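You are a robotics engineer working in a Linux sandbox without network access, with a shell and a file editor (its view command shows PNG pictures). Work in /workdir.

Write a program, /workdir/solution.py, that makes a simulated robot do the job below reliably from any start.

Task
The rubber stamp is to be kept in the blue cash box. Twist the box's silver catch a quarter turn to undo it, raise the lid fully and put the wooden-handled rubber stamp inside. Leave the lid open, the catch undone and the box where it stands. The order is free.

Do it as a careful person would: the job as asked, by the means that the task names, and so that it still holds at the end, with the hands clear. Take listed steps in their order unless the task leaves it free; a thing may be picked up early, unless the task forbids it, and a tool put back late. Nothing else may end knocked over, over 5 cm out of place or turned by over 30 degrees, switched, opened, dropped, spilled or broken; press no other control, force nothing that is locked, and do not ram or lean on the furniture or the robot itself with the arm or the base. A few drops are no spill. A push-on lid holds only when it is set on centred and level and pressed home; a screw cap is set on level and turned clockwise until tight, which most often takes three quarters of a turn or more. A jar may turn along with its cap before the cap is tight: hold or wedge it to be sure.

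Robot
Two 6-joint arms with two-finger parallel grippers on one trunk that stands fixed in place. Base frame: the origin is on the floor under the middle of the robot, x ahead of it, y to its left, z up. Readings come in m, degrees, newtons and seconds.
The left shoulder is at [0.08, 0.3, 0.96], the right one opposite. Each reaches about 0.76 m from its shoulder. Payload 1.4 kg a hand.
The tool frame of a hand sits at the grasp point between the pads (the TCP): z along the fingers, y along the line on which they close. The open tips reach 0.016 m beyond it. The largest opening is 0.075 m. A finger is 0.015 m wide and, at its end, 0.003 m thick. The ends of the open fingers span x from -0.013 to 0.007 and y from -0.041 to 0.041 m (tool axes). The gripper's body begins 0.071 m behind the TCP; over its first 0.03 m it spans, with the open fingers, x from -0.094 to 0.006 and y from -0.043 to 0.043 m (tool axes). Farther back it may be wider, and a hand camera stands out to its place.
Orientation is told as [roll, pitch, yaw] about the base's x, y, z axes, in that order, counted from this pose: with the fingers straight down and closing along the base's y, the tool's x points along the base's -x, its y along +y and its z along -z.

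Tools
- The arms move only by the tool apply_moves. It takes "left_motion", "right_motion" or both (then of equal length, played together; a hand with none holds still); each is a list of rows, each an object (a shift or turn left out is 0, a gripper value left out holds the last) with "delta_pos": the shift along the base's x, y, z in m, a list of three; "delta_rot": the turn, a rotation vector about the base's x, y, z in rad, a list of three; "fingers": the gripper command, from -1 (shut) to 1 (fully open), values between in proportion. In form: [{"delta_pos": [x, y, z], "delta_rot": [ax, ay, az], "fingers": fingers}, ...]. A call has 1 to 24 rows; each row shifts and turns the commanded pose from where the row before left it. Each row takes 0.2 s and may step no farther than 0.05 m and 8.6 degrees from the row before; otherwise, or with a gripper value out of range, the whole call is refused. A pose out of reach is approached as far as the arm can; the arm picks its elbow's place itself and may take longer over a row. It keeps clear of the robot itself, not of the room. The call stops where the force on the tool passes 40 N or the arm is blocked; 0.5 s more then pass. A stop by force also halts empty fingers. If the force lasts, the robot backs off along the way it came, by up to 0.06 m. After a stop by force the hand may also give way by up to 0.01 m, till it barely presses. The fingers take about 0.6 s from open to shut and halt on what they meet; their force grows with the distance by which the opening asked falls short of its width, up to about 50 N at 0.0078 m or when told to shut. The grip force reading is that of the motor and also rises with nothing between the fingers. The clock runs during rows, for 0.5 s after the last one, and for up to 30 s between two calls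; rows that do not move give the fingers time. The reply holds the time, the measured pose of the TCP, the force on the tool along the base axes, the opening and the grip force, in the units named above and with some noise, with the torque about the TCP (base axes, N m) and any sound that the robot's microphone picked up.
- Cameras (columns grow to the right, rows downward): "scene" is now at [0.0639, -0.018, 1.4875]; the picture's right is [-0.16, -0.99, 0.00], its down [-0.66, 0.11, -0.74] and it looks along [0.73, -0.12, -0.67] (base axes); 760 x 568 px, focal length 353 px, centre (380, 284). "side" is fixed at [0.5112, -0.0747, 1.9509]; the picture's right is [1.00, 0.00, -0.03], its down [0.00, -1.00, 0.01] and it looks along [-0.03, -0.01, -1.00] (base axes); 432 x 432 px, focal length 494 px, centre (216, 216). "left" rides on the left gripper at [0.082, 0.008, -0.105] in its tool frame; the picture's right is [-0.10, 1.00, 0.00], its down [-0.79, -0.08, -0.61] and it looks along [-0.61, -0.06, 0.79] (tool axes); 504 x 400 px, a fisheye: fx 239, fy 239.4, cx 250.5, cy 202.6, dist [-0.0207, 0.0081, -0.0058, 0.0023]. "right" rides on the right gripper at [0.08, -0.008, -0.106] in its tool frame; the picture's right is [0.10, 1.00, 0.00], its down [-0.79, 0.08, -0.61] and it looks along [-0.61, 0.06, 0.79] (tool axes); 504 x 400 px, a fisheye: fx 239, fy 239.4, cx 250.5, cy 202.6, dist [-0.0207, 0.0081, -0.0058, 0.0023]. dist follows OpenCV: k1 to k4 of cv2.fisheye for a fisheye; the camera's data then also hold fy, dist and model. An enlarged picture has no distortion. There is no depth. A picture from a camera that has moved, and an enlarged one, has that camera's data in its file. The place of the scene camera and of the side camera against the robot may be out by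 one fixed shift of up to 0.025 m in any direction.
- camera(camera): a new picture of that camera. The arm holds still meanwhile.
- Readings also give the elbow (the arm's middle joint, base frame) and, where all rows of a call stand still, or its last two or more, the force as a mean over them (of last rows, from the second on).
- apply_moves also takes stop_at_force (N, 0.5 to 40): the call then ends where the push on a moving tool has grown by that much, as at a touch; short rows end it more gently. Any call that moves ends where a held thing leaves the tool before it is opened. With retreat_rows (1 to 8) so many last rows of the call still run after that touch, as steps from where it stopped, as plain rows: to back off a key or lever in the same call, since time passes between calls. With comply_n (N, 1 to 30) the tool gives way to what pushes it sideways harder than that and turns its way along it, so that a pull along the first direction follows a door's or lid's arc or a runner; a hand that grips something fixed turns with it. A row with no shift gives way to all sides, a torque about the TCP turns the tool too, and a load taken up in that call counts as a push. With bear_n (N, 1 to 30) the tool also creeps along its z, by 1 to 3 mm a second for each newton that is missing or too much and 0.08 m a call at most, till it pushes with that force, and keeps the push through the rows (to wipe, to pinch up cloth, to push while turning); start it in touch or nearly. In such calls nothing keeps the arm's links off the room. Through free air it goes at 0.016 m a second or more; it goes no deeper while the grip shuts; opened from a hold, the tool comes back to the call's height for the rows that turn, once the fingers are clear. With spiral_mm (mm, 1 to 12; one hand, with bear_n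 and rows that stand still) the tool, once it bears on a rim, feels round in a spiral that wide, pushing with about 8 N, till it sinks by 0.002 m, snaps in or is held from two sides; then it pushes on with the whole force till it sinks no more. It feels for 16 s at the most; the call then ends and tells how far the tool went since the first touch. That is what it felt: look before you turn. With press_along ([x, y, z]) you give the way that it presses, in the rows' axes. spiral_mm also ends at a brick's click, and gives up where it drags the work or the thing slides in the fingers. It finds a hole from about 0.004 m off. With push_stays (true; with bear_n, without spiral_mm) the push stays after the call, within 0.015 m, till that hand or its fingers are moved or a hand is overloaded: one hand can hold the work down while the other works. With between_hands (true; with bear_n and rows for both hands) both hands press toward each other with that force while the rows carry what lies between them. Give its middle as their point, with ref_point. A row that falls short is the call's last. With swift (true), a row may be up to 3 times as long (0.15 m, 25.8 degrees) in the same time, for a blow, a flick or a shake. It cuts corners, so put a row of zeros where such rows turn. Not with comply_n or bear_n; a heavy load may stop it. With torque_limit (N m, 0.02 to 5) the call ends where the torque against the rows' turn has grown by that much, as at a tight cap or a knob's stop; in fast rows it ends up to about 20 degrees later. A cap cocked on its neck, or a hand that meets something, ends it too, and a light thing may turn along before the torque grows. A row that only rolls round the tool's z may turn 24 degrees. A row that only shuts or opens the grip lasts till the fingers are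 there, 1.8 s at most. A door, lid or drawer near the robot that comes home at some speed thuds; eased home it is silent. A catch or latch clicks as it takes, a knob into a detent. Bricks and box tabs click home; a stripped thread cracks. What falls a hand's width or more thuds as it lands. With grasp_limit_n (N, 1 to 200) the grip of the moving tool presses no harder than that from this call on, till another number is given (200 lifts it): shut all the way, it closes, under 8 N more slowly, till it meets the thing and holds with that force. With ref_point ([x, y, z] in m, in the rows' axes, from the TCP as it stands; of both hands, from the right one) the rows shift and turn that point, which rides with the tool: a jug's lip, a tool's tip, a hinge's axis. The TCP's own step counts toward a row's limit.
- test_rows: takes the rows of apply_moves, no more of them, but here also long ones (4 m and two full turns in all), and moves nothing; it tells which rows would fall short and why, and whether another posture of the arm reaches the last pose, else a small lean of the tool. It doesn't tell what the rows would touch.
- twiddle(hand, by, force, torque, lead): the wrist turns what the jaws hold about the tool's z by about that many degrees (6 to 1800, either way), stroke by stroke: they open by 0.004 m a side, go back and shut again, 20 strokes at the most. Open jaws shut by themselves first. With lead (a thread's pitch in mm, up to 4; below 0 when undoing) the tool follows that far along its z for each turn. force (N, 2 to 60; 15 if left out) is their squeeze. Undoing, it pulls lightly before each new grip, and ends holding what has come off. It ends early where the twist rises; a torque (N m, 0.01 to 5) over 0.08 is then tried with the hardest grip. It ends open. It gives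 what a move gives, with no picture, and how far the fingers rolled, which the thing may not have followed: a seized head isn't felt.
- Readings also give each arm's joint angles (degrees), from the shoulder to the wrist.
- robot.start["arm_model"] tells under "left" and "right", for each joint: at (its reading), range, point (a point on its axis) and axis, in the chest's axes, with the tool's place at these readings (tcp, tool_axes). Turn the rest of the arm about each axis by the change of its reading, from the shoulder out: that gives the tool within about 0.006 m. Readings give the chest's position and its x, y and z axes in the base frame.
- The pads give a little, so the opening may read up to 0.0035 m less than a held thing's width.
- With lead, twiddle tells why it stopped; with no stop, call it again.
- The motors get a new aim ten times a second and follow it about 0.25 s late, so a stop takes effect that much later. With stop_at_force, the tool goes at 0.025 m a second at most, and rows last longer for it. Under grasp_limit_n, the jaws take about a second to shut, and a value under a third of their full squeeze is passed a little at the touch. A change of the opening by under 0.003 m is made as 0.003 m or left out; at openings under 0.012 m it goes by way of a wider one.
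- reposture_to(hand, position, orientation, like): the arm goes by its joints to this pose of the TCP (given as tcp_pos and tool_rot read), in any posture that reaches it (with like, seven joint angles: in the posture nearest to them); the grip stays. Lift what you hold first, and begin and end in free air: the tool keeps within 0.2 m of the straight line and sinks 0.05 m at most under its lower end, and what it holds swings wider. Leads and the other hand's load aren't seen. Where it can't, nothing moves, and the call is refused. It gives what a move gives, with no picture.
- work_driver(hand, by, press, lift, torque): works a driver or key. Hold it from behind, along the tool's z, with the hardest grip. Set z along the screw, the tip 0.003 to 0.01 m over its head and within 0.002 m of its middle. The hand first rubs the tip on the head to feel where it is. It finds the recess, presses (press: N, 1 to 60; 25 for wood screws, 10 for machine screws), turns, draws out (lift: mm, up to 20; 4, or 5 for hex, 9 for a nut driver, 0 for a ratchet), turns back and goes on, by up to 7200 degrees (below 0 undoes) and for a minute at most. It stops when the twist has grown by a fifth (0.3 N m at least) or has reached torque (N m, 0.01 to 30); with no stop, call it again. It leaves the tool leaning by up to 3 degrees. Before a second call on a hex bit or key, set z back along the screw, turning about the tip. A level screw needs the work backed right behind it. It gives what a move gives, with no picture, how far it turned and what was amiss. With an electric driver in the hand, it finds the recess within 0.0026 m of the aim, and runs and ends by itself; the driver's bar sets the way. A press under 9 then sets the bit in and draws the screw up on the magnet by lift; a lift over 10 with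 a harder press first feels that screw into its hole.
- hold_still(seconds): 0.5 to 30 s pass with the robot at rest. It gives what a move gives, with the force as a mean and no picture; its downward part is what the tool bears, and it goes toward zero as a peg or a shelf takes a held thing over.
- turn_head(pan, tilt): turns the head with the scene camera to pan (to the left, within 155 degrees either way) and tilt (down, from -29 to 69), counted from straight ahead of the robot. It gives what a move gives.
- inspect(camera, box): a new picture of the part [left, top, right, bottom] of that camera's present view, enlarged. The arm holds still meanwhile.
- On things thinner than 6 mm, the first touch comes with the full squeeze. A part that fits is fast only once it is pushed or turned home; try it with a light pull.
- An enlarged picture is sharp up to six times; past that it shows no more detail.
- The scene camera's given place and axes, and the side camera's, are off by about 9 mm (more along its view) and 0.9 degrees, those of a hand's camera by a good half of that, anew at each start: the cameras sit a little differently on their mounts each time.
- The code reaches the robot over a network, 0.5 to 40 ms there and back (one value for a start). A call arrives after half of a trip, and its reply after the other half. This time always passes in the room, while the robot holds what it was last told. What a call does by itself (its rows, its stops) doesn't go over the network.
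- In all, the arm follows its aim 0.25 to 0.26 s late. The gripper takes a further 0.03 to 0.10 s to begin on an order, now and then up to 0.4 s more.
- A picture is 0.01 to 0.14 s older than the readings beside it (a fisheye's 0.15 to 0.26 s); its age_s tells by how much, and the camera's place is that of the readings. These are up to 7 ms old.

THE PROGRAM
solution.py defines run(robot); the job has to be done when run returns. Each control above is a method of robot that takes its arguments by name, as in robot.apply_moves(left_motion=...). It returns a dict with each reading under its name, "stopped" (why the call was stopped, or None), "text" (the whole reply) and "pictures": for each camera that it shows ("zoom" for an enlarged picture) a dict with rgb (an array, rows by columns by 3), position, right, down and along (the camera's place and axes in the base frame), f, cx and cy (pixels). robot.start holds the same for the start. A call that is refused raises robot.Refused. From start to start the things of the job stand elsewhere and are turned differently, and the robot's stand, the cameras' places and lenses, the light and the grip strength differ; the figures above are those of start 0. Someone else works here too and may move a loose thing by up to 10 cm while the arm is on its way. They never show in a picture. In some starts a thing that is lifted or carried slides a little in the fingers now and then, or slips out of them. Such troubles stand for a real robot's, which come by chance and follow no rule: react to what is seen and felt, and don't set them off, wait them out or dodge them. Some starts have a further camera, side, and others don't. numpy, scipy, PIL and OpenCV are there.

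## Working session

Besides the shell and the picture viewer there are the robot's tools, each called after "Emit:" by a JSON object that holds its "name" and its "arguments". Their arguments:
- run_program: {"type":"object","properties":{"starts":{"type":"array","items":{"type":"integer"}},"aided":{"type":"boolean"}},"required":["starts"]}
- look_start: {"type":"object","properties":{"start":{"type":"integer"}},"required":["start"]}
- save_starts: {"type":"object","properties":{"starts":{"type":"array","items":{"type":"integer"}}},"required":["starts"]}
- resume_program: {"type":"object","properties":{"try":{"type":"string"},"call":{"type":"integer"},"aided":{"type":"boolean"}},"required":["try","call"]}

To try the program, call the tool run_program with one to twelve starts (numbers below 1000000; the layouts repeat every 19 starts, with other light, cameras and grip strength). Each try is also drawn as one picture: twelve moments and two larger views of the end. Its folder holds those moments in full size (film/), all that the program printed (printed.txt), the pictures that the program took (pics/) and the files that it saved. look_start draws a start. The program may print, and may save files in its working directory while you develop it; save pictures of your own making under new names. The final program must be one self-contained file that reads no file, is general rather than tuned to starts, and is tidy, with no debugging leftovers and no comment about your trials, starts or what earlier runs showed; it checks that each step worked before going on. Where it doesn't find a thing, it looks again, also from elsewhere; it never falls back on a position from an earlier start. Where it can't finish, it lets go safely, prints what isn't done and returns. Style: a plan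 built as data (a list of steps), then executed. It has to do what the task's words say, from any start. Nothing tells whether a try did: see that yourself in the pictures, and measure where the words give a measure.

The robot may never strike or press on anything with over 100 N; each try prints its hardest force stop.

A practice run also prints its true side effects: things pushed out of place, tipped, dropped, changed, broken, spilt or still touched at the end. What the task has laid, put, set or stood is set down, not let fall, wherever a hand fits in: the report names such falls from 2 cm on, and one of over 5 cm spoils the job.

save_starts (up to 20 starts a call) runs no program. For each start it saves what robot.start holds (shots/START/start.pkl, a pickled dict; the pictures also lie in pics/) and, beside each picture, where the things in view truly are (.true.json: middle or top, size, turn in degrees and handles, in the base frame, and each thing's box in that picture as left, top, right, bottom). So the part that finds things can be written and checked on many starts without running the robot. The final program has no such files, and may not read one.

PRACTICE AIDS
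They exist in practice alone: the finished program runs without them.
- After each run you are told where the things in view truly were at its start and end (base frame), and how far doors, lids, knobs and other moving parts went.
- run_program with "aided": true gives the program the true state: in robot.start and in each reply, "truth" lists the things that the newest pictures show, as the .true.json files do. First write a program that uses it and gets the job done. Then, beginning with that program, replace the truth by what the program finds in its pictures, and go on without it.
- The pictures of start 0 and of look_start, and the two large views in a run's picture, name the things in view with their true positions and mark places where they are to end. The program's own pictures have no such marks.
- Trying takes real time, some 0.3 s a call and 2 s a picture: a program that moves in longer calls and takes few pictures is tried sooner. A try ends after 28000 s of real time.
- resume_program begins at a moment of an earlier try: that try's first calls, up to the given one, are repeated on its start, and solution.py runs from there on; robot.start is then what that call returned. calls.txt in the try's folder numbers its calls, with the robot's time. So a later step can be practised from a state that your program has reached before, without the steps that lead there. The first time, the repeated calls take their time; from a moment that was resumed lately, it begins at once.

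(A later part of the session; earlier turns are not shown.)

```bash
cd /workdir; cat src/e_plan.py
```

```text
# ---------------------------------------------------------------- planning
#
# A score is the least margin that a plan leaves, in mm to the nearest obstacle or degrees to a joint's limit,
# less a little for awkwardness. path(box) gives a plan's tool poses for wherever the box is then seen to be.

Plan = namedtuple('Plan', 'score arm opening pad path tools')
FEASIBLE, COMFORTABLE = 3.5, 6


def best_of(plans):
    return max(plans, key=lambda plan: plan.score)


def tool_axes(yaw, pitch, roll):
    """With all three zero the fingers point ahead and the camera hangs below them."""
    return rot(Z, yaw) @ rot(Y, 90 + pitch) @ rot(Z, roll)


def tool_at(R, pad, point):
    """The tool pose with axes R that brings its point pad to a point."""
    return pose(R, point - (R @ pad[..., None])[..., 0])


def bearing(arm, point):
    offset = point - arm.shoulder
    return np.degrees(np.arctan2(offset[..., 1], offset[..., 0]))


def margins(arm, tools, opening, *groups, most=200, bulk=0):
    """For rows of tool poses: the joint room, and the clearance from each group of obstacles if worth working out.

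    Against the last group, all but the fingers count as thicker by bulk.
    """
    q = ik(arm, tools)
    room = joint_room(q)
    least = room.min(1)
    some = np.argsort(-np.minimum(least, 15), kind='stable')[:min(most, np.sum(least > -25))]
    gaps = np.full((len(groups),) + room.shape, -99.)
    if len(some):
        stride = 1 if len(some) < 100 else 3
        centres, radii = arm_balls(arm, q[some], opening, stride)
        thicker = radii + bulk * (np.arange(len(radii)) >= 2 * len(FINGER) / stride)
        gaps[:, some] = [nearest(centres, obstacles, thicker if obstacles is groups[-1] else radii) for obstacles in groups]
    return (room, *(np.where(gaps == -99, np.minimum(room, 0) - 99, gaps)))


def wing_top(angle):
    """Where a finger lies on the catch's wing as it rolls the wing over."""
    a = np.radians(angle)
    return np.stack([0 * a - 110, 12.5 * np.sin(a), 29 + 13 * np.cos(a) + 2.5 * np.sin(a)], -1) * MM


OVER_THE_WING = np.array([-15, 0, 22]) * MM


def plan_catch(arms, box, around):
    """How to lay the flat of a finger on the wing. The plan's path takes points in the box's frame."""
    near = around + [(box, part) for part in (SHUT_BOX, TAB, PIN, HOOK_SWEEP)]
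    points = np.vstack([wing_top(0) + OVER_THE_WING, wing_top(np.array([0, 45, 90]))])

    def plan(arm, side, opening):
        pad = np.array([-0.003, side * (opening / 2 + 0.004), 0.009])

        def score(P):
            R = tool_axes(*P.T)
            room, gap = (m.min(1) for m in margins(arm, tool_at(R[:, None], pad, apply(box, points)), opening, near))
            flat = R @ unit(np.array([0, side, 0.13])) @ box[:3, :3]
            tilt, across = np.degrees(np.arccos(-flat[:, 2])), np.degrees(np.arcsin(flat[:, 1]))
            awkward = 1.5 * ramp(tilt, 20, 40) + np.maximum(tilt - 35, 0) + 4 * ramp(np.abs(across - 17), 2, 35) + (opening > 0)
            return np.minimum(np.minimum(room / 2, gap), 8) + np.minimum(room, 30) / 30 + np.minimum(gap, 15) / 20 - awkward + 3

        P, best = search(score, [bearing(arm, box[:3, 3]), 20, -90 * side], [85, 22, 27], 800)
        R = tool_axes(*P)
        return Plan(best, arm, opening, pad, lambda box, point: tool_at(R, pad, apply(box, point)), tool_at(R, pad, apply(box, points)))

    return best_of(plan(*way) for way in itertools.product(arms, (-1, 1), (0, FULL_OPENING)))


def last_touch(plan, box):
    """Where the pad has to be for the finger's lowest edge to bear on the far end of the level wing."""
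    level = wing_top(CATCH_UNDONE) + 3 * MM * X
    x, y, z = apply(inv(box) @ plan.path(box, level), finger_points(plan.opening)).T
    for shift in np.arange(9) * MM:
        over = (x > WING[0, 0]) & (x < WING[1, 0]) & (np.abs(y + shift) < 0.013)
        if y[np.argmin(np.where(over, z, np.inf))] + shift > 0.008:
            return level + shift * Y
    return level


TAB_GRIP, OFF_THE_TAB = np.array([-93.5, -68, 62]) * MM, -0.025 * X


def plan_lid(arms, box, around):
    """How to pinch the lid's tab, by its faces or by its ends, and go round with it.

    The plan's path takes the lid's angle and an offset in the lid's frame. The tab may turn between the pads.
    """
    angles, pad = np.array([0, 0, 25, 50, 72, 90, 102.]), np.array([-0.001, 0, 0.011])
    offsets = np.vstack([OFF_THE_TAB, np.zeros((len(angles) - 1, 3))])

    def plan(arm, roll):
        by_ends = roll % 180 == 0
        width = np.ptp(TAB, axis=0)[1 if by_ends else 2]

        def path(P, box, angle, offset=0):
            share = np.asarray(angle) / 100
            spin, lean, skew = (P[..., k] * (1 - share) + P[..., k + 1] * share for k in (0, 2, 4))
            R = rot(X, roll + lean) @ rot(Y, 90) @ rot(Z, skew) @ rot(Y, spin)
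            return box @ lid_pose(angle) @ tool_at(R, pad, TAB_GRIP + offset + P[..., 6:] * Y)

        def score(P):
            room, gap, face = margins(arm, path(P[:, None], box, angles, offsets), width, around + [(box, WING_SWEEP)],
                                      [(box, TRAY), (box @ lid_pose(angles), LID)], bulk=0.018)
            reach = np.minimum(room[:, :-1].min(1), room[:, -1] + 20)
            awkward = np.abs(P[:, 2:6]).mean(1) / 20 + (1 if by_ends else np.abs(P[:, 0] - P[:, 1]) / 100)
            margin = np.minimum(np.minimum(reach / 2, gap.min(1) + 2), np.minimum(2 * face.min(1) + 6, 8))
            return margin + np.minimum(room.min(1), 30) / 20 - awkward

        P, best = search(score, np.zeros(7), [105, 105, 10, 10, 10, 10, 0 if by_ends else 0.015], 1000, rounds=8)
        return Plan(best, arm, width + 0.021, pad, lambda *where: path(P, *where), path(P, box, angles, offsets))

    return best_of(plan(*way) for way in itertools.product(arms, (-90, 0, 90, 180)))


def between(first, last, share):
    """Places of the box on the way from one to another."""
    x, y = (first[k, 3] * (1 - share) + last[k, 3] * share for k in (0, 1))
    return stand(x, y, yaw_of(first) + share * yaw_of(inv(first) @ last), TABLE_Z)


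SQUEEZE, BOX_DRAG, DRAG_RADIUS = 9.5, 7, 0.115


def drag_on(box, goal):
    """The force and the torque that it takes to slide the box towards a goal."""
    shift, turn = (goal - box)[:3, 3], np.radians(yaw_of(inv(box) @ goal)) * DRAG_RADIUS
    size = np.sqrt(shift @ shift + turn ** 2 + 1e-12)
    return BOX_DRAG * shift / size, BOX_DRAG * DRAG_RADIUS * turn / size


def lag_behind(pair, box, goal):
    """The angle (rad) by which the box trails a pair of hands: their tips slip along it till the squeeze can turn it."""
    points, normals = np.swapaxes([plan.pad for plan in pair], 0, 1)
    force, torque = drag_on(box, goal)
    couple = np.cross(points, force @ box[:3, :3] / 2 - SQUEEZE * normals)[:, 2].sum()
    return (torque - couple) / (SQUEEZE * dot(points, normals).sum())


def plan_swivel(arms, box, goal, lid, around):
    """How two shut hands hold the tray between their tips to slide it to a goal.

    Gives two plans, whose path takes the box's first and last place, the share of the way and a distance off the face.
    Their pad field holds the point that is touched and the outward normal there.
    """
    shares, offs = np.array([0, 0, 0.5, 1, 1]), np.array([30, 10, 10, 10, 30]) * MM
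    tips, pad = finger_points(0), 0.014 * Z
    tips = tips[tips[:, 2] > 0.011] - pad

    def plan(arm, point, outward):
        def path(P, box, goal, share, off=0):
            place = between(box, goal, share)
            R = tool_axes(P[..., 0] + P[..., 1] * share, P[..., 2], P[..., 3])
            normal = place[..., :3, :3] @ outward
            depth = np.max(-(normal[..., None, :] @ R)[..., 0, :] @ tips.T, -1) + off
            return tool_at(R, pad, apply(place, point) + depth[..., None] * normal)

        def score(P):
            tools = path(P[:, None], box, goal, shares, offs)
            room, gap, face = margins(arm, tools, 0, around, box_parts(between(box, goal, shares), lid), most=90)
            glancing = dot(tools[..., :3, 2], between(box, goal, shares)[:, :3, :3] @ outward).max(1)
            margin = np.minimum(np.minimum(room / 2, gap - 3), 3 * face - 20).min(1)
            return np.minimum(margin, 9) - 6 * ramp(glancing, -0.6, 0) - np.abs(P[:, 3]) / 200

        turn = yaw_of(inv(box) @ goal)
        P, best = search(score, [bearing(arm, apply(box, point)), turn / 2, 35, 0], [80, abs(turn) / 2, 30, 105], 600, 40, 5)
        return Plan(best, arm, 0, np.array([point, outward]), lambda *where: path(P, *where), path(P, box, goal, shares, offs))

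    def flaw(pair):
        """How much the tips will slip, and how close to a corner."""
        points, normals = np.swapaxes([plan.pad for plan in pair], 0, 1)
        lag, along = lag_behind(pair, box, goal), np.cross(Z, normals)
        to_corner = np.abs(along) @ TRAY[1] - np.abs(dot(points, along) + lag * dot(points, normals))
        return 14 * abs(lag) + max(17 - to_corner.min() / MM, 0) / 4

    def merit(pair):
        sideways = np.cross((goal - box)[:3, 3], box[:3, :3] @ pair[0].pad[1])[2]
        return min(plan.score for plan in pair) + sum(plan.score for plan in pair) / 10 - flaw(pair) - 100 * abs(sideways)

    pairs = []
    for axis in (1, 0):
        outward, along = np.eye(3)[axis] * np.sign(box[1, axis] + goal[1, axis]), np.eye(3)[1 - axis]
        sides = [[plan(arm, (sign * outward + offset * along) * TRAY[1] + 0.035 * Z, sign * outward)
                  for offset in np.linspace(-0.78, 0.78, 7)] for arm, sign in zip(arms, (1, -1))]
        pairs += itertools.product(*sides)
        pair = max(pairs, key=merit)
        if merit(pair) > COMFORTABLE - 1:
            break
    return [plan._replace(score=min(plan.score, 14 - 3.5 * flaw(pair))) for plan in pair]


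def slides_both_ways(arms, first, last, around):
    return all(plan.score > -2 for slide in ((first, last), (last, first)) for plan in plan_swivel(arms, *slide, 0, around))


STAMP_OPENING, KNOB_PAD = 0.06, np.array([-0.002, 0, 0.005])
OVER_THE_RIM, FLAT_LEANS = 0.068, ((27, 0), (18, 40), (18, -40))


def backed_off(tool):
    return pose(p=0.018 * Z - 0.04 * tool[..., :3, 2]) @ tool


def knob_margin(arm, R, knob, around, extra=()):
    """The margin with the pads at the knob, backed off from there and in any extra poses that follow from the first."""
    tool = tool_at(R, KNOB_PAD, knob)
    tools = np.stack([tool, backed_off(tool)] + [shift @ tool for shift in extra], 1)
    return np.minimum(*margins(arm, tools, STAMP_OPENING, around, most=400)).min(1)


def plan_pick(arm, stamp, around, lean=None):
    """How to take the stamp by its knob. The plan's pad field holds the tool's pitch and roll, which lean can fix."""
    above = (not upright(stamp)) * 0.005 * Z
    knob = apply(stamp, KNOB) + above

    def score(P):
        R = tool_axes(*P.T)
        tool = tool_at(R, KNOB_PAD, knob)
        own = np.minimum(*(nearest(apply(tool, finger_points(opening)), [(stamp, STAMP_BLOCK), (stamp, STAMP_NECK)])
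                           for opening in (2 * KNOB_RADIUS, STAMP_OPENING)))
        margin = np.minimum(knob_margin(arm, R, knob, around), 2 * own + 10)
        askew = np.degrees(np.arcsin(np.abs(R[:, :, 1] @ stamp[:3, 2])))
        return np.minimum(margin, 14) - askew / 20 - np.abs(P[:, 0] - bearing(arm, knob)) / 50 - np.abs(P[:, 1] - 40) / 50

    middle, span = ((40, 0), (42, 64)) if lean is None else (lean, (0, 0))
    P, best = search(score, np.r_[bearing(arm, knob), middle], np.r_[85, span], 600 if lean is None else 60, rounds=6)
    return Plan(best, arm, STAMP_OPENING, P[1:], lambda knob: tool_at(tool_axes(*P), KNOB_PAD, knob + above), None)


def plan_drop(arm, box, around, lean=None):
    """How to stand the upright stamp in the open box. The pad field is as for plan_pick."""
    def knob(P, box):
        return apply(box, P[..., 3:] @ np.eye(2, 3) + FLOOR_OF_TRAY * Z + KNOB)

    def score(P):
        margin = knob_margin(arm, tool_axes(*P[:, :3].T), knob(P, box), around + hollow_box(box), [pose(p=OVER_THE_RIM * Z)])
        return np.minimum(margin, 14) - np.abs(P[:, 2]) / 10 - P[:, 1] / 30 - 10 * np.linalg.norm(P[:, 3:], axis=1) + 2

    middle, span = ((55, 0), (20, 25)) if lean is None else (lean, (0, 0))
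    P, best = search(score, np.r_[bearing(arm, box[:3, 3]), middle, 0, 0], np.r_[80, span, 0.04, 0.08], 1500)
    return Plan(best, arm, STAMP_OPENING, P[1:3], lambda box: tool_at(tool_axes(*P[:3]), KNOB_PAD, knob(P, box)), None)


def plan_lay(arm, box, held, around):
    """How to lay the stamp into the open box, as upright as may be, if it was picked up lying and has this pose in the hand."""
    points = apply(held, STAMP_POINTS)

    def path(P, box):
        R = tool_axes(P[..., 0], P[..., 1], P[..., 2])
        turned = apply(pose(R), points)
        foot = turned.mean(-2) * [1, 1, 0] + turned.min(-2) * Z
        return pose(R, apply(box, P[..., 3:] @ np.eye(2, 3) + FLOOR_OF_TRAY * Z) - foot)

    def score(P):
        tool = path(P, box)
        tools = np.stack([tool, backed_off(tool), pose(p=OVER_THE_RIM * Z) @ tool], 1)
        margin = np.minimum(*margins(arm, tools, STAMP_OPENING, around + hollow_box(box), most=400)).min(1)
        margin = np.minimum(margin, nearest(apply(tool, points), hollow_box(box)) - 5)
        return np.minimum(margin, 12) + 3 * (tool @ held)[:, 2, 2]

    P, best = search(score, [bearing(arm, box[:3, 3]), 50, 0, 0, 0], [85, 35, 90, 0.045, 0.085], 3000, 100)
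    return Plan(best, arm, STAMP_OPENING, P[1:3], lambda box: path(P, box), None)


def reach_knobs(arm, knobs, lean, around):
    """For each place of the knob, the best margin with the tool at this pitch and roll, and the yaw that gives it."""
    yaws = bearing(arm, knobs) + np.array([0, -20, 20, -40, 40, -60, 60])[:, None]
    scores = np.array([knob_margin(arm, tool_axes(yaw, *lean), knobs, around) for yaw in yaws])
    return scores.max(0), np.take_along_axis(yaws, np.argmax(np.minimum(scores, 16), 0)[None], 0)[0]


def route(arm, start, goal, opening, obstacles, load=None):
    """Joint angles that lead from start to goal clear of the obstacles; a load (points in the tool's frame) stays low."""
    def gaps(q, stride=1):
        gap = clearance(arm, q, opening, obstacles, stride)
        return gap if load is None else np.minimum(gap, nearest(apply(fk(arm, q), load), obstacles) + 12)

    def way_out(q):
        """Short straight steps of the tool into freer air."""
        steps, directions = [q], unit(surface(block(-1, 1, -1, 1, -1, 1), MM))
        for _ in range(3):
            now = gaps(steps[-1])
            if now > 22:
                break
            tries = ik(arm, pose(p=directions[:, None] * [[0.005], [0.01]]) @ fk(arm, steps[-1]))
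            gain = np.where(joint_room(tries).min(1) > 0, gaps(tries).sum(1) - 2 * now, 0)
            if gain.max() < 3:
                break
            steps.append(tries[np.argmax(gain), 1])
        return steps

    goal = np.clip(goal, Q_LOW, Q_HIGH)
    head, tail = (way_out(start), way_out(goal)[::-1]) if np.abs(goal - start).max() > 12 else ([start], [goal])
    first, last = head[-1], tail[0]
    shares = np.linspace(0, 1, int(np.clip(np.abs(last - first).max() / 2.5, 12, 40)))
    bulges = np.stack([np.sin(np.pi * shares) ** 0.8, np.sin(2 * np.pi * shares)], 1)

    def paths(P):
        return np.clip(first + shares[:, None] * (last - first) + bulges @ P.reshape(-1, 2, 6), Q_LOW, Q_HIGH)

    def score(P):
        q = paths(P)
        cost = np.mean((np.maximum(40 - gaps(q, 7), 0) / 10) ** 3, 1) + np.linalg.norm(np.diff(q, axis=1), axis=2).sum(1) / 50
        if load is not None:
            carried = apply(fk(arm, q), load)
            height, ahead = carried[..., 2].min(2) - TABLE_Z, carried[..., 0].mean(2)
            cost += np.mean(np.maximum(height - 0.02, 0) / 0.03 + 6 * ramp(-ahead, -0.56, -0.46), 1)
        return -cost

    path = paths(np.zeros(12))[0]
    straight = gaps(path)
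    if load is not None or np.any(straight < np.minimum(np.interp(shares, [0, 0.3, 0.7, 1], [straight[0] - 2, 35, 35, straight[-1] - 2]), 35)):
        for width in (15, 35, 60):
            path = paths(search(score, np.zeros(12), np.repeat([width, width / 2], 6), 60, 32, 6)[0])[0]
            if gaps(path).min() > min(12, straight[0] - 3, straight[-1] - 3):
                break
        else:
            raise Trouble('there is no free way for the %s arm' % arm.hand)
    path = np.vstack([head, path[1:-1], tail])
    pace = np.clip(gaps(path, 3)[1:] / 8, 2, 6 if load is None else 3)
    pace[-2:] = np.minimum(pace[-2:], (4, 2))
    clock = np.r_[0, np.cumsum(1.15 * rows_needed(arm, path, pace) + 1e-6)]
    return np.stack([np.interp(np.linspace(0, clock[-1], 2 + int(clock[-1]))[1:], clock, angles) for angles in path.T], 1)


def viewpoint(arm, near, points, obstacles, merit=lambda eyes: 0):
    """Joint angles close to near at which the hand's camera has the points in its picture; merit rates its place."""
    leeway, near = arm.hide_hand(arm.lens).leeway(), np.clip(near, Q_LOW, Q_HIGH)

    def score(P):
        to_camera = arm.eye @ inv(fk(arm, near + P))
        pixels = np.minimum(leeway(apply(to_camera, points)), 30)
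        shown = np.mean(ramp(pixels, -5, 20) + pixels / 100, 1)
        safe = np.minimum(clearance(arm, near + P, arm.opening, obstacles, 5) - 40, 2 * joint_room(near + P) - 10)
        return 2 * shown + merit(inv(to_camera)[:, :3, 3]) + np.minimum(safe, 0) / 20 - np.linalg.norm(P, axis=1) / 200

    return near + search(score, np.zeros(6), [45, 50, 60, 50, 60, 70], 1200, 100, 9)[0]
```

```bash
cd /workdir; sed -n 1,400p src/f_job.py
```

```text
# ---------------------------------------------------------------- the job

READY = np.array([0, 0, 85, 35, 0, 0.])
PARKED = {'left': np.array([12, -22, 102, 45, 0, 0.]), 'right': np.array([-12, -22, 102, 45, 0, 0.])}
WORKTOP, AROUND_BOX = corners(block(420, 900, -480, 400, 900, 960)), corners(block(-125, 125, -135, 135, 0, 80))
AROUND_STAMP, AROUND_KNOB = corners(block(-60, 60, -60, 60, -30, 50)), block(-22, 22, -22, 22, -63, 15)
SWIVELS = (0, 15, -15, 20, -20, 25, -25, 30, -30, 40, -40, 50, -50, 60, -60)


def matches(score, stamp):
    """Whether a fit is good enough; the outline of a lying stamp is blurred by its shadow."""
    return score > (0.48 if upright(stamp) else 0.37)


class Job:
    """The robot and what it knows of the box and the stamp."""

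    def __init__(self, robot):
        self.robot, self.belief = robot, Belief()
        self.arms = self.left, self.right = [Arm(robot, hand, self.belief) for hand in SHOULDER]
        self.head = View(robot.start['pictures']['scene'])
        self.hands_up = self.box_found = self.box_measured = self.box_touched = self.home_marked = False
        self.catch, self.lid, self.front_votes = None, 0, 0
        self.catch_turn = self.stamp = self.holder = self.held = self.taken_at = None
        self.way_is_clear = self.misled = False
        self.edge, self.poor_eyes = 0.44, []

    @property
    def box(self):
        return self.belief.place('box')

    @property
    def home(self):
        """Where the box is to stay."""
        return self.belief.place('home' if self.home_marked else 'box')

    @property
    def furniture(self):
        return furniture(self.edge)

    # ------------------------------------------------------------ getting about

    def around(self, stamp=True, clutter=True):
        return self.furniture + clutter * CLUTTER + (stamp and self.stamp is not None) * stamp_parts(self.stamp)

    def obstacles(self, arm, clutter=True):
        other = [part for other in self.arms if other is not arm for part in arm_bounds(other, other.q)]
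        return self.around(clutter=clutter) + other + (hollow_box(self.box, self.lid) if self.box_found else [])

    def go(self, arm, goal, clutter=True):
        arm.travel(route(arm, arm.q, goal, arm.opening, self.obstacles(arm, clutter)))

    def park(self, but=None):
        for arm in self.arms:
            if arm is not but:
                if np.abs(arm.q - PARKED[arm.hand]).max() > 8:
                    self.go(arm, PARKED[arm.hand])
                arm.anchor()

    def take_arm(self, arm, opening):
        self.park(but=arm)
        arm.grip(opening)
        return arm

    def raise_hands(self):
        if not self.hands_up:
            drive({arm: [ik(arm, pose(p=0.11 * Z) @ arm.tool)] for arm in self.arms})
            self.hands_up = True
        for change in ([0, 0, 0, 0, 0, 0], [0, -10, 10, -10, 15, 0], [0, -10, 10, 0, -15, 25]):
            for arm in self.arms:
                if not arm.calibrated:
                    arm.grip(FULL_OPENING)
                    drive({arm: [READY + change]})
                    arm.calibrate()
        drive({arm: [PARKED[arm.hand]] for arm in self.arms})
        self.park()
        self.turn_head(-3, 43)

    def hands_ready(self):
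        return all(arm.calibrated for arm in self.arms)

    def turn_head(self, pan, tilt):
        self.robot.turn_head(pan=pan, tilt=tilt)
        self.head = take_picture(self.robot, 'scene')
        self.belief.loosen('head', HEAD / 4)

    def head_camera(self, mean=None):
        return twist(self.belief.part('head', mean), self.head.pose[:3, 3]) @ self.head.pose

    def head_view(self, points):
        """An enlarged picture of the points from the head, with the arms marked as hiding what is behind them."""
        to_camera = inv(self.head_camera())
        view = take_picture(self.robot, 'scene', self.head.frame(apply(to_camera, points)))
        for arm in self.arms:
            centres, radii = arm_balls(arm, arm.q, arm.opening)
            centres = apply(to_camera, centres)
            for pixel, radius in zip(view.project(centres), (radii + 0.015) * view.focal[0] / np.maximum(centres[:, 2], 0.1)):
                cv2.circle(view.hidden, np.clip(pixel, -4000, 4000).astype(int), int(radius), 1, -1)
        return view

    def head_turns(self):
        """Lets the caller look, and look again with the head turned to either side."""
        self.park()
        yield
        for pan, tilt in ((-25, 45), (20, 45), (-3, 43)):
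            self.park()
            self.turn_head(pan, tilt)
            yield

    # ------------------------------------------------------------ seeing the box

    def find_box(self):
        for _ in self.head_turns():
            if self.spot_box():
                return
        raise Trouble('the blue cash box is not to be seen')

    def spot_box(self):
        """Finds the box, its front and the angle of its lid from the head."""
        view, camera = self.head_view(WORKTOP + [0, 0, 0.18 * (self.catch is not None)] * (WORKTOP > 0.95)), self.head_camera()
        cover, before, to_camera = blue_cover(view), self.box, inv(camera)

        def score(P):
            return np.array([cover(to_camera @ stand(x, y, yaw, TABLE_Z), lid) for x, y, yaw, lid in P])

        if self.box_found:
            lids = (0,) if self.catch is None else (0, LID_OPEN)
            fits = [search(score, [*before[:2, 3], yaw_of(before), lid], [0.12, 0.12, 60, 0], 400, 40, 8) for lid in lids]
            P = max(fits, key=lambda fit: fit[1])[0]
        else:
            blue = blur(ramp(view.blue, -0.25, 0.15) * (1 - view.hidden), 0.05 * view.focal[0])
            ray = camera[:3, :3] @ view.rays(np.unravel_index(np.argmax(blue), blue.shape)[::-1])
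            middle = camera[:3, 3] + ray * (TABLE_Z + 0.06 - camera[2, 3]) / ray[2]
            P = search(score, [*middle[:2], 0, 0], [0.08, 0.08, 100, 0], 250, 40, 6)[0]
        self.belief.move('box', stand(*P[:3], TABLE_Z), [0.015, 0.015, 3])
        if not all(self.belief.see_box(view, self.head_camera, P[3]) for _ in range(2)):
            self.belief.move('box', before)
            return False
        if not self.box_found:
            view = self.head_view(apply(self.box, AROUND_BOX))
            self.belief.see_box(view, self.head_camera, 0)
            self.tell_front(view, self.head_camera())
        elif self.home_marked and not self.box_touched and np.linalg.norm((self.box - before)[:3, 3]) > 0.025:
            self.belief.move('home', self.box @ inv(before) @ self.home)
        self.box_found, self.box_touched, self.lid = True, False, P[3]
        return True

    def tell_front(self, view, camera):
        """Adds a picture's evidence on which of the long faces has the catch."""
        M = inv(camera) @ self.box
        self.front_votes += silver_votes(view, M) - silver_votes(view, M @ stand(0, 0, 180))
        if self.front_votes < 0:
            self.front_votes *= -1
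            self.belief.move('box', self.box @ stand(0, 0, 180))

    def see_box(self, arm, view=None):
        self.belief.fade(arm.hand + ' play', 0.92)
        self.belief.loosen('box', [0.5 * MM, 0.5 * MM, 0.1])
        view = view or arm.view()
        return self.belief.see_box(view, arm.camera, self.lid) and self.belief.see_box(view, arm.camera, self.lid)

    def survey_box(self, arm, near, points=surface(SHUT_BOX, 0.09), merit=lambda eyes: 0):
        """Fixes the hand's place against the box from a viewpoint close to the joint angles near, but not one that has failed."""
        def fresh_merit(eyes):
            return merit(eyes) + sum(ramp(np.linalg.norm(eyes - eye, axis=1), 0.02, 0.09) for eye in self.poor_eyes)

        self.go(arm, viewpoint(arm, near, apply(self.box, points), self.obstacles(arm), fresh_merit))
        view = arm.view()
        if not self.see_box(arm, view):
            self.poor_eyes.append(arm.camera()[:3, 3])
            raise Trouble('the box is not where it was seen')
        return view

    def measure_box(self):
        """Looks at the box with both hands, which also shows how far the head's camera is out."""
        def facing(eyes):
            return ramp(np.abs(unit(apply(inv(self.box), eyes))[:, 0]), 0.3, 0.7) * (self.front_votes < 6)

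        for arm in self.arms:
            self.park(but=arm)
            self.tell_front(self.survey_box(arm, PARKED[arm.hand], merit=facing), arm.camera())
        self.park()
        self.edge, self.box_measured = front_edge(self.head_view(WORKTOP), self.head_camera()), True

    def touch_box(self, spread):
        if not self.home_marked:
            self.belief.mark_home()
        self.home_marked = self.box_touched = True
        self.belief.loosen('box', spread)

    # ------------------------------------------------------------ making room

    def nearest_place(self, *planners, start, stamp=True):
        """The place of the box, turned as little as possible from start, at which all these planners succeed.

        A box that has an end towards the robot may also be turned about a point near one of its ends.
        """
        pivots = (0, 0.07, -0.07, 0.135, -0.135) if abs(start[0, 1]) > 0.6 else (0,)
        moves = [(abs(turn) + 100 * abs(pivot), turn, pivot) for turn in SWIVELS for pivot in pivots if turn or not pivot]
        around = self.around(stamp)

        def candidates():
            doubtful = []
            for cost, turn, pivot in sorted(moves, key=lambda move: move[0]):
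                place, score = start @ turn_about(pivot * Y, rot(Z, turn)), np.inf
                for planner in planners:
                    if score > -2:
                        score = min(score, planner(self.arms, place, around).score)
                if score > (COMFORTABLE if turn else FEASIBLE):
                    yield turn, place
                elif score > -2:
                    doubtful.append((cost / 20 - score, turn, place))
            for _, turn, place in sorted(doubtful, key=lambda candidate: candidate[0]):
                yield turn, place

        for turn, place in candidates():
            if turn == 0 or slides_both_ways(self.arms, start, place, around):
                return place
        raise Trouble('it is out of reach, however the box is turned')

    def box_is_at(self, place, within=0.008):
        return np.linalg.norm(apply(self.box, corners(TRAY)) - apply(place, corners(TRAY)), axis=1).max() < within

    def swivel(self, goal):
        """Slides the box to a goal between the tips of both hands."""
        plans = plan_swivel(self.arms, self.box, goal, self.lid, self.around())
        if min(plan.score for plan in plans) < -8:
            raise Trouble('the hands cannot get at both sides of the box')
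        before, from_home, loaded = self.box, inv(self.home) @ goal, self.stamp_is_inside()
        self.park()
        for plan in plans:
            plan.arm.grip(0)
            self.survey_box(plan.arm, ik(plan.arm, plan.path(self.box, goal, 0, 0.03)))
            self.go(plan.arm, ik(plan.arm, plan.path(self.box, goal, 0, 0.03)))
            self.see_box(plan.arm)
        box, goal = self.box, self.home @ from_home
        if np.linalg.norm((box - before)[:3, 3]) > 0.03:
            raise Trouble('the box is not where it was seen')
        aim = goal @ stand(0, 0, np.clip(np.degrees(lag_behind(plans, box, goal)), -10, 10))

        def squeeze(shares, firm, push=0, off=0):
            normals = [between(box, aim, shares)[:, :3, :3] @ plan.pad[1] for plan in plans]
            drive({plan.arm: plan.arm.leads(plan.path(box, aim, shares, off), push / 2 - firm * SQUEEZE * normal)
                   for plan, normal in zip(plans, normals)}, 1.5)

        for plan in plans:
            plan.arm.creep(plan.path(box, aim, 0, 0.005), 3, 2 * MM)
        self.touch_box([0.005, 0.005, 2])
        shares = np.zeros(1)
        try:
            squeeze(shares, 0.2)
            for share in np.linspace(0, 1, 2 + int(abs(yaw_of(inv(box) @ aim)) / 10))[1:]:
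                shares = np.linspace(shares[-1], share, 4)
                self.belief.move('box', between(box, goal, share))
                squeeze(shares, 1, drag_on(box, goal)[0])
                if any((plan.arm.tool - plan.path(box, aim, share))[:3, 3] @ self.box[:3, :3] @ plan.pad[1] < -0.02 for plan in plans):
                    raise Trouble('a finger has slipped off the box')
        finally:
            squeeze(shares[-1:], 0)
            squeeze(shares[-1:], 0, off=0.03)
        self.find_box()
        if loaded:
            self.stamp = self.box @ inv(before) @ self.stamp

    def make_room(self, planner, place, what):
        """A plan for the box as it stands, once it has been slid, if need be, towards the goal that place gives."""
        plan, goal = planner(self.arms, self.box, self.around()), None
        for _ in range(3):
            if plan.score > FEASIBLE:
                break
            goal = place() if goal is None else goal
            if self.box_is_at(goal, 0.012):
                break
            self.swivel(goal)
            plan = planner(self.arms, self.box, self.around())
        if plan.score < 0:
            raise Trouble(what + ' is out of reach')
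        return plan

    def put_box_back(self):
        self.swivel(self.home)

    def box_is_back(self):
        return self.box_is_at(self.home, 0.022)

    # ------------------------------------------------------------ the catch

    def catch_place(self, stamp=True):
        """Where the box has to stand for the catch; if it must be turned for the lid too, the one turn serves both."""
        around = self.around(stamp)
        if self.catch_turn is None or plan_catch(self.arms, self.home @ self.catch_turn, around).score < FEASIBLE:
            planners = [plan_catch] if plan_lid(self.arms, self.home, around).score > FEASIBLE else [plan_lid, plan_catch]
            self.catch_turn = inv(self.home) @ self.nearest_place(*planners, start=self.home, stamp=stamp)
        return self.home @ self.catch_turn

    def see_catch(self, arm, near):
        box = self.box

        def facing(eyes):
            local = apply(inv(box), eyes) - CATCH_PIVOT
            return ramp(-unit(local)[:, 0], 0, 0.45) - 3 * np.abs(np.linalg.norm(local, axis=1) - 0.22)

        points = np.vstack([surface(SHUT_BOX, 0.13), surface(HOOK_SWEEP, 0.03)])
        view = self.survey_box(arm, near, points, facing)
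        M = inv(arm.camera()) @ self.box
        close = arm.view(view.frame(apply(M, corners(HOOK_SWEEP)), 0.9))
        angle = catch_angle(close, inv(close.pose) @ view.pose @ M)
        if angle is None:
            self.poor_eyes.append(arm.camera()[:3, 3])
            if self.catch is None:
                self.tell_front(view, arm.camera())
            raise Trouble('the catch is not to be seen')
        self.catch = angle

    def undo_catch(self):
        """Lays a finger on the catch's wing and rolls it over, so that nothing pushes the box sideways."""
        plan = self.make_room(plan_catch, self.catch_place, 'the catch')
        arm = self.take_arm(plan.arm, plan.opening)
        near = ik(arm, plan.path(self.box, wing_top(0) + OVER_THE_WING))
        self.see_catch(arm, near)
        if self.catch_is_undone():
            return
        top = wing_top(np.clip(self.catch, 0, 60)) - 2 * MM * Y
        self.go(arm, ik(arm, plan.path(self.box, top + 2 * OVER_THE_WING)))
        self.see_box(arm)
        try:
            arm.slide([plan.path(self.box, top + OVER_THE_WING)])
            arm.creep(plan.path(self.box, top + 0.01 * Z), 3)
            self.see_box(arm)
            arm.creep(plan.path(self.box, top + 0.004 * Z), 4)
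            self.touch_box([0.002, 0.002, 0.7])
            self.roll_wing(plan, top)
            felt_level = self.press_wing_level(plan)
        finally:
            self.leave_wing(plan, wing_top(CATCH_UNDONE) + 2 * OVER_THE_WING)
        self.see_catch(arm, near)
        if felt_level and self.catch > 65:
            self.catch = CATCH_UNDONE

    def press(self, plan, point, along, down):
        """Presses the finger on a point in the box's frame with so many newtons, and tells where it has got to."""
        plan.arm.slide([plan.path(self.box, point)], [self.box[:3, :3] @ (along * Y - down * Z)], plan.pad)
        return apply(inv(self.box) @ plan.arm.tool, plan.pad)

    def roll_wing(self, plan, top):
        self.press(plan, top, 0, 2)
        self.press(plan, top, 0, 8)
        for ahead, along in ((3, 2), (7, 3.5), (11, 5), (15, 6)):
            _, y, z = self.press(plan, top + ahead * MM * Y, along, 8)
            if y > 0.016 or z < CATCH_PIVOT[2] + 0.002:
                break

    def press_wing_level(self, plan):
        """Comes down afresh on the wing's far end. True if the finger stops where the level wing would bear it."""
        end = last_touch(plan, self.box)
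        self.leave_wing(plan, end + 0.014 * Z)
        plan.arm.creep(plan.path(self.box, end + 0.008 * Z), 3)
        for down in (2, 8):
            _, aside, above = self.press(plan, end, 0, down) - end
            if above < -0.007:
                return False
        return above < 0.002 and aside > -0.004

    def leave_wing(self, plan, goal):
        """Lifts the finger off; if it has slipped past the wing, it first goes round the wing's end."""
        here, level = apply(inv(self.box) @ plan.arm.tool, plan.pad), wing_top(CATCH_UNDONE)
        if here[2] < level[2] - 0.008:
            here[0] = min(here[0], -0.127)
        above = np.r_[here[:2], max(here[2], level[2] + 0.014)]
        plan.arm.slide([plan.path(self.box, point) for point in (here, above, goal)])

    def catch_is_undone(self):
        return self.catch is not None and self.catch > CATCH_UNDONE - 8

    # ------------------------------------------------------------ the lid

    def raise_lid(self):
        """Pinches the tab and leads the lid round to its stop."""
        if not self.box_is_back() and plan_lid(self.arms, self.home, self.around()).score > COMFORTABLE:
            self.put_box_back()
        plan = self.make_room(plan_lid, lambda: self.nearest_place(plan_lid, start=self.box), 'the lid')
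        arm = self.take_arm(plan.arm, plan.opening)
        self.survey_box(arm, ik(arm, plan.path(self.box, 0, OFF_THE_TAB)))
        self.go(arm, ik(arm, plan.path(self.box, 0, 1.4 * OFF_THE_TAB)))
        self.see_box(arm)
        try:
            arm.creep(plan.path(self.box, 0, 0.7 * OFF_THE_TAB), 3)
            self.see_box(arm)
            for share in (0.3, 0):
                arm.creep(plan.path(self.box, 0, share * OFF_THE_TAB), 4)
            self.touch_box([0.004, 0.004, 1.5])
            arm.grip(0, 14)
            self.follow_lid(arm, plan)
        finally:
            arm.grip(plan.opening)
            back = -0.04 * arm.tool[:3, 2] * (self.lid > 45)
            arm.slide([pose(p=share * back) @ plan.path(self.box, self.lid, share * OFF_THE_TAB) for share in (0, 0.6, 1.2)])
            self.lid = LID_OPEN if self.lid > 80 else 0
```

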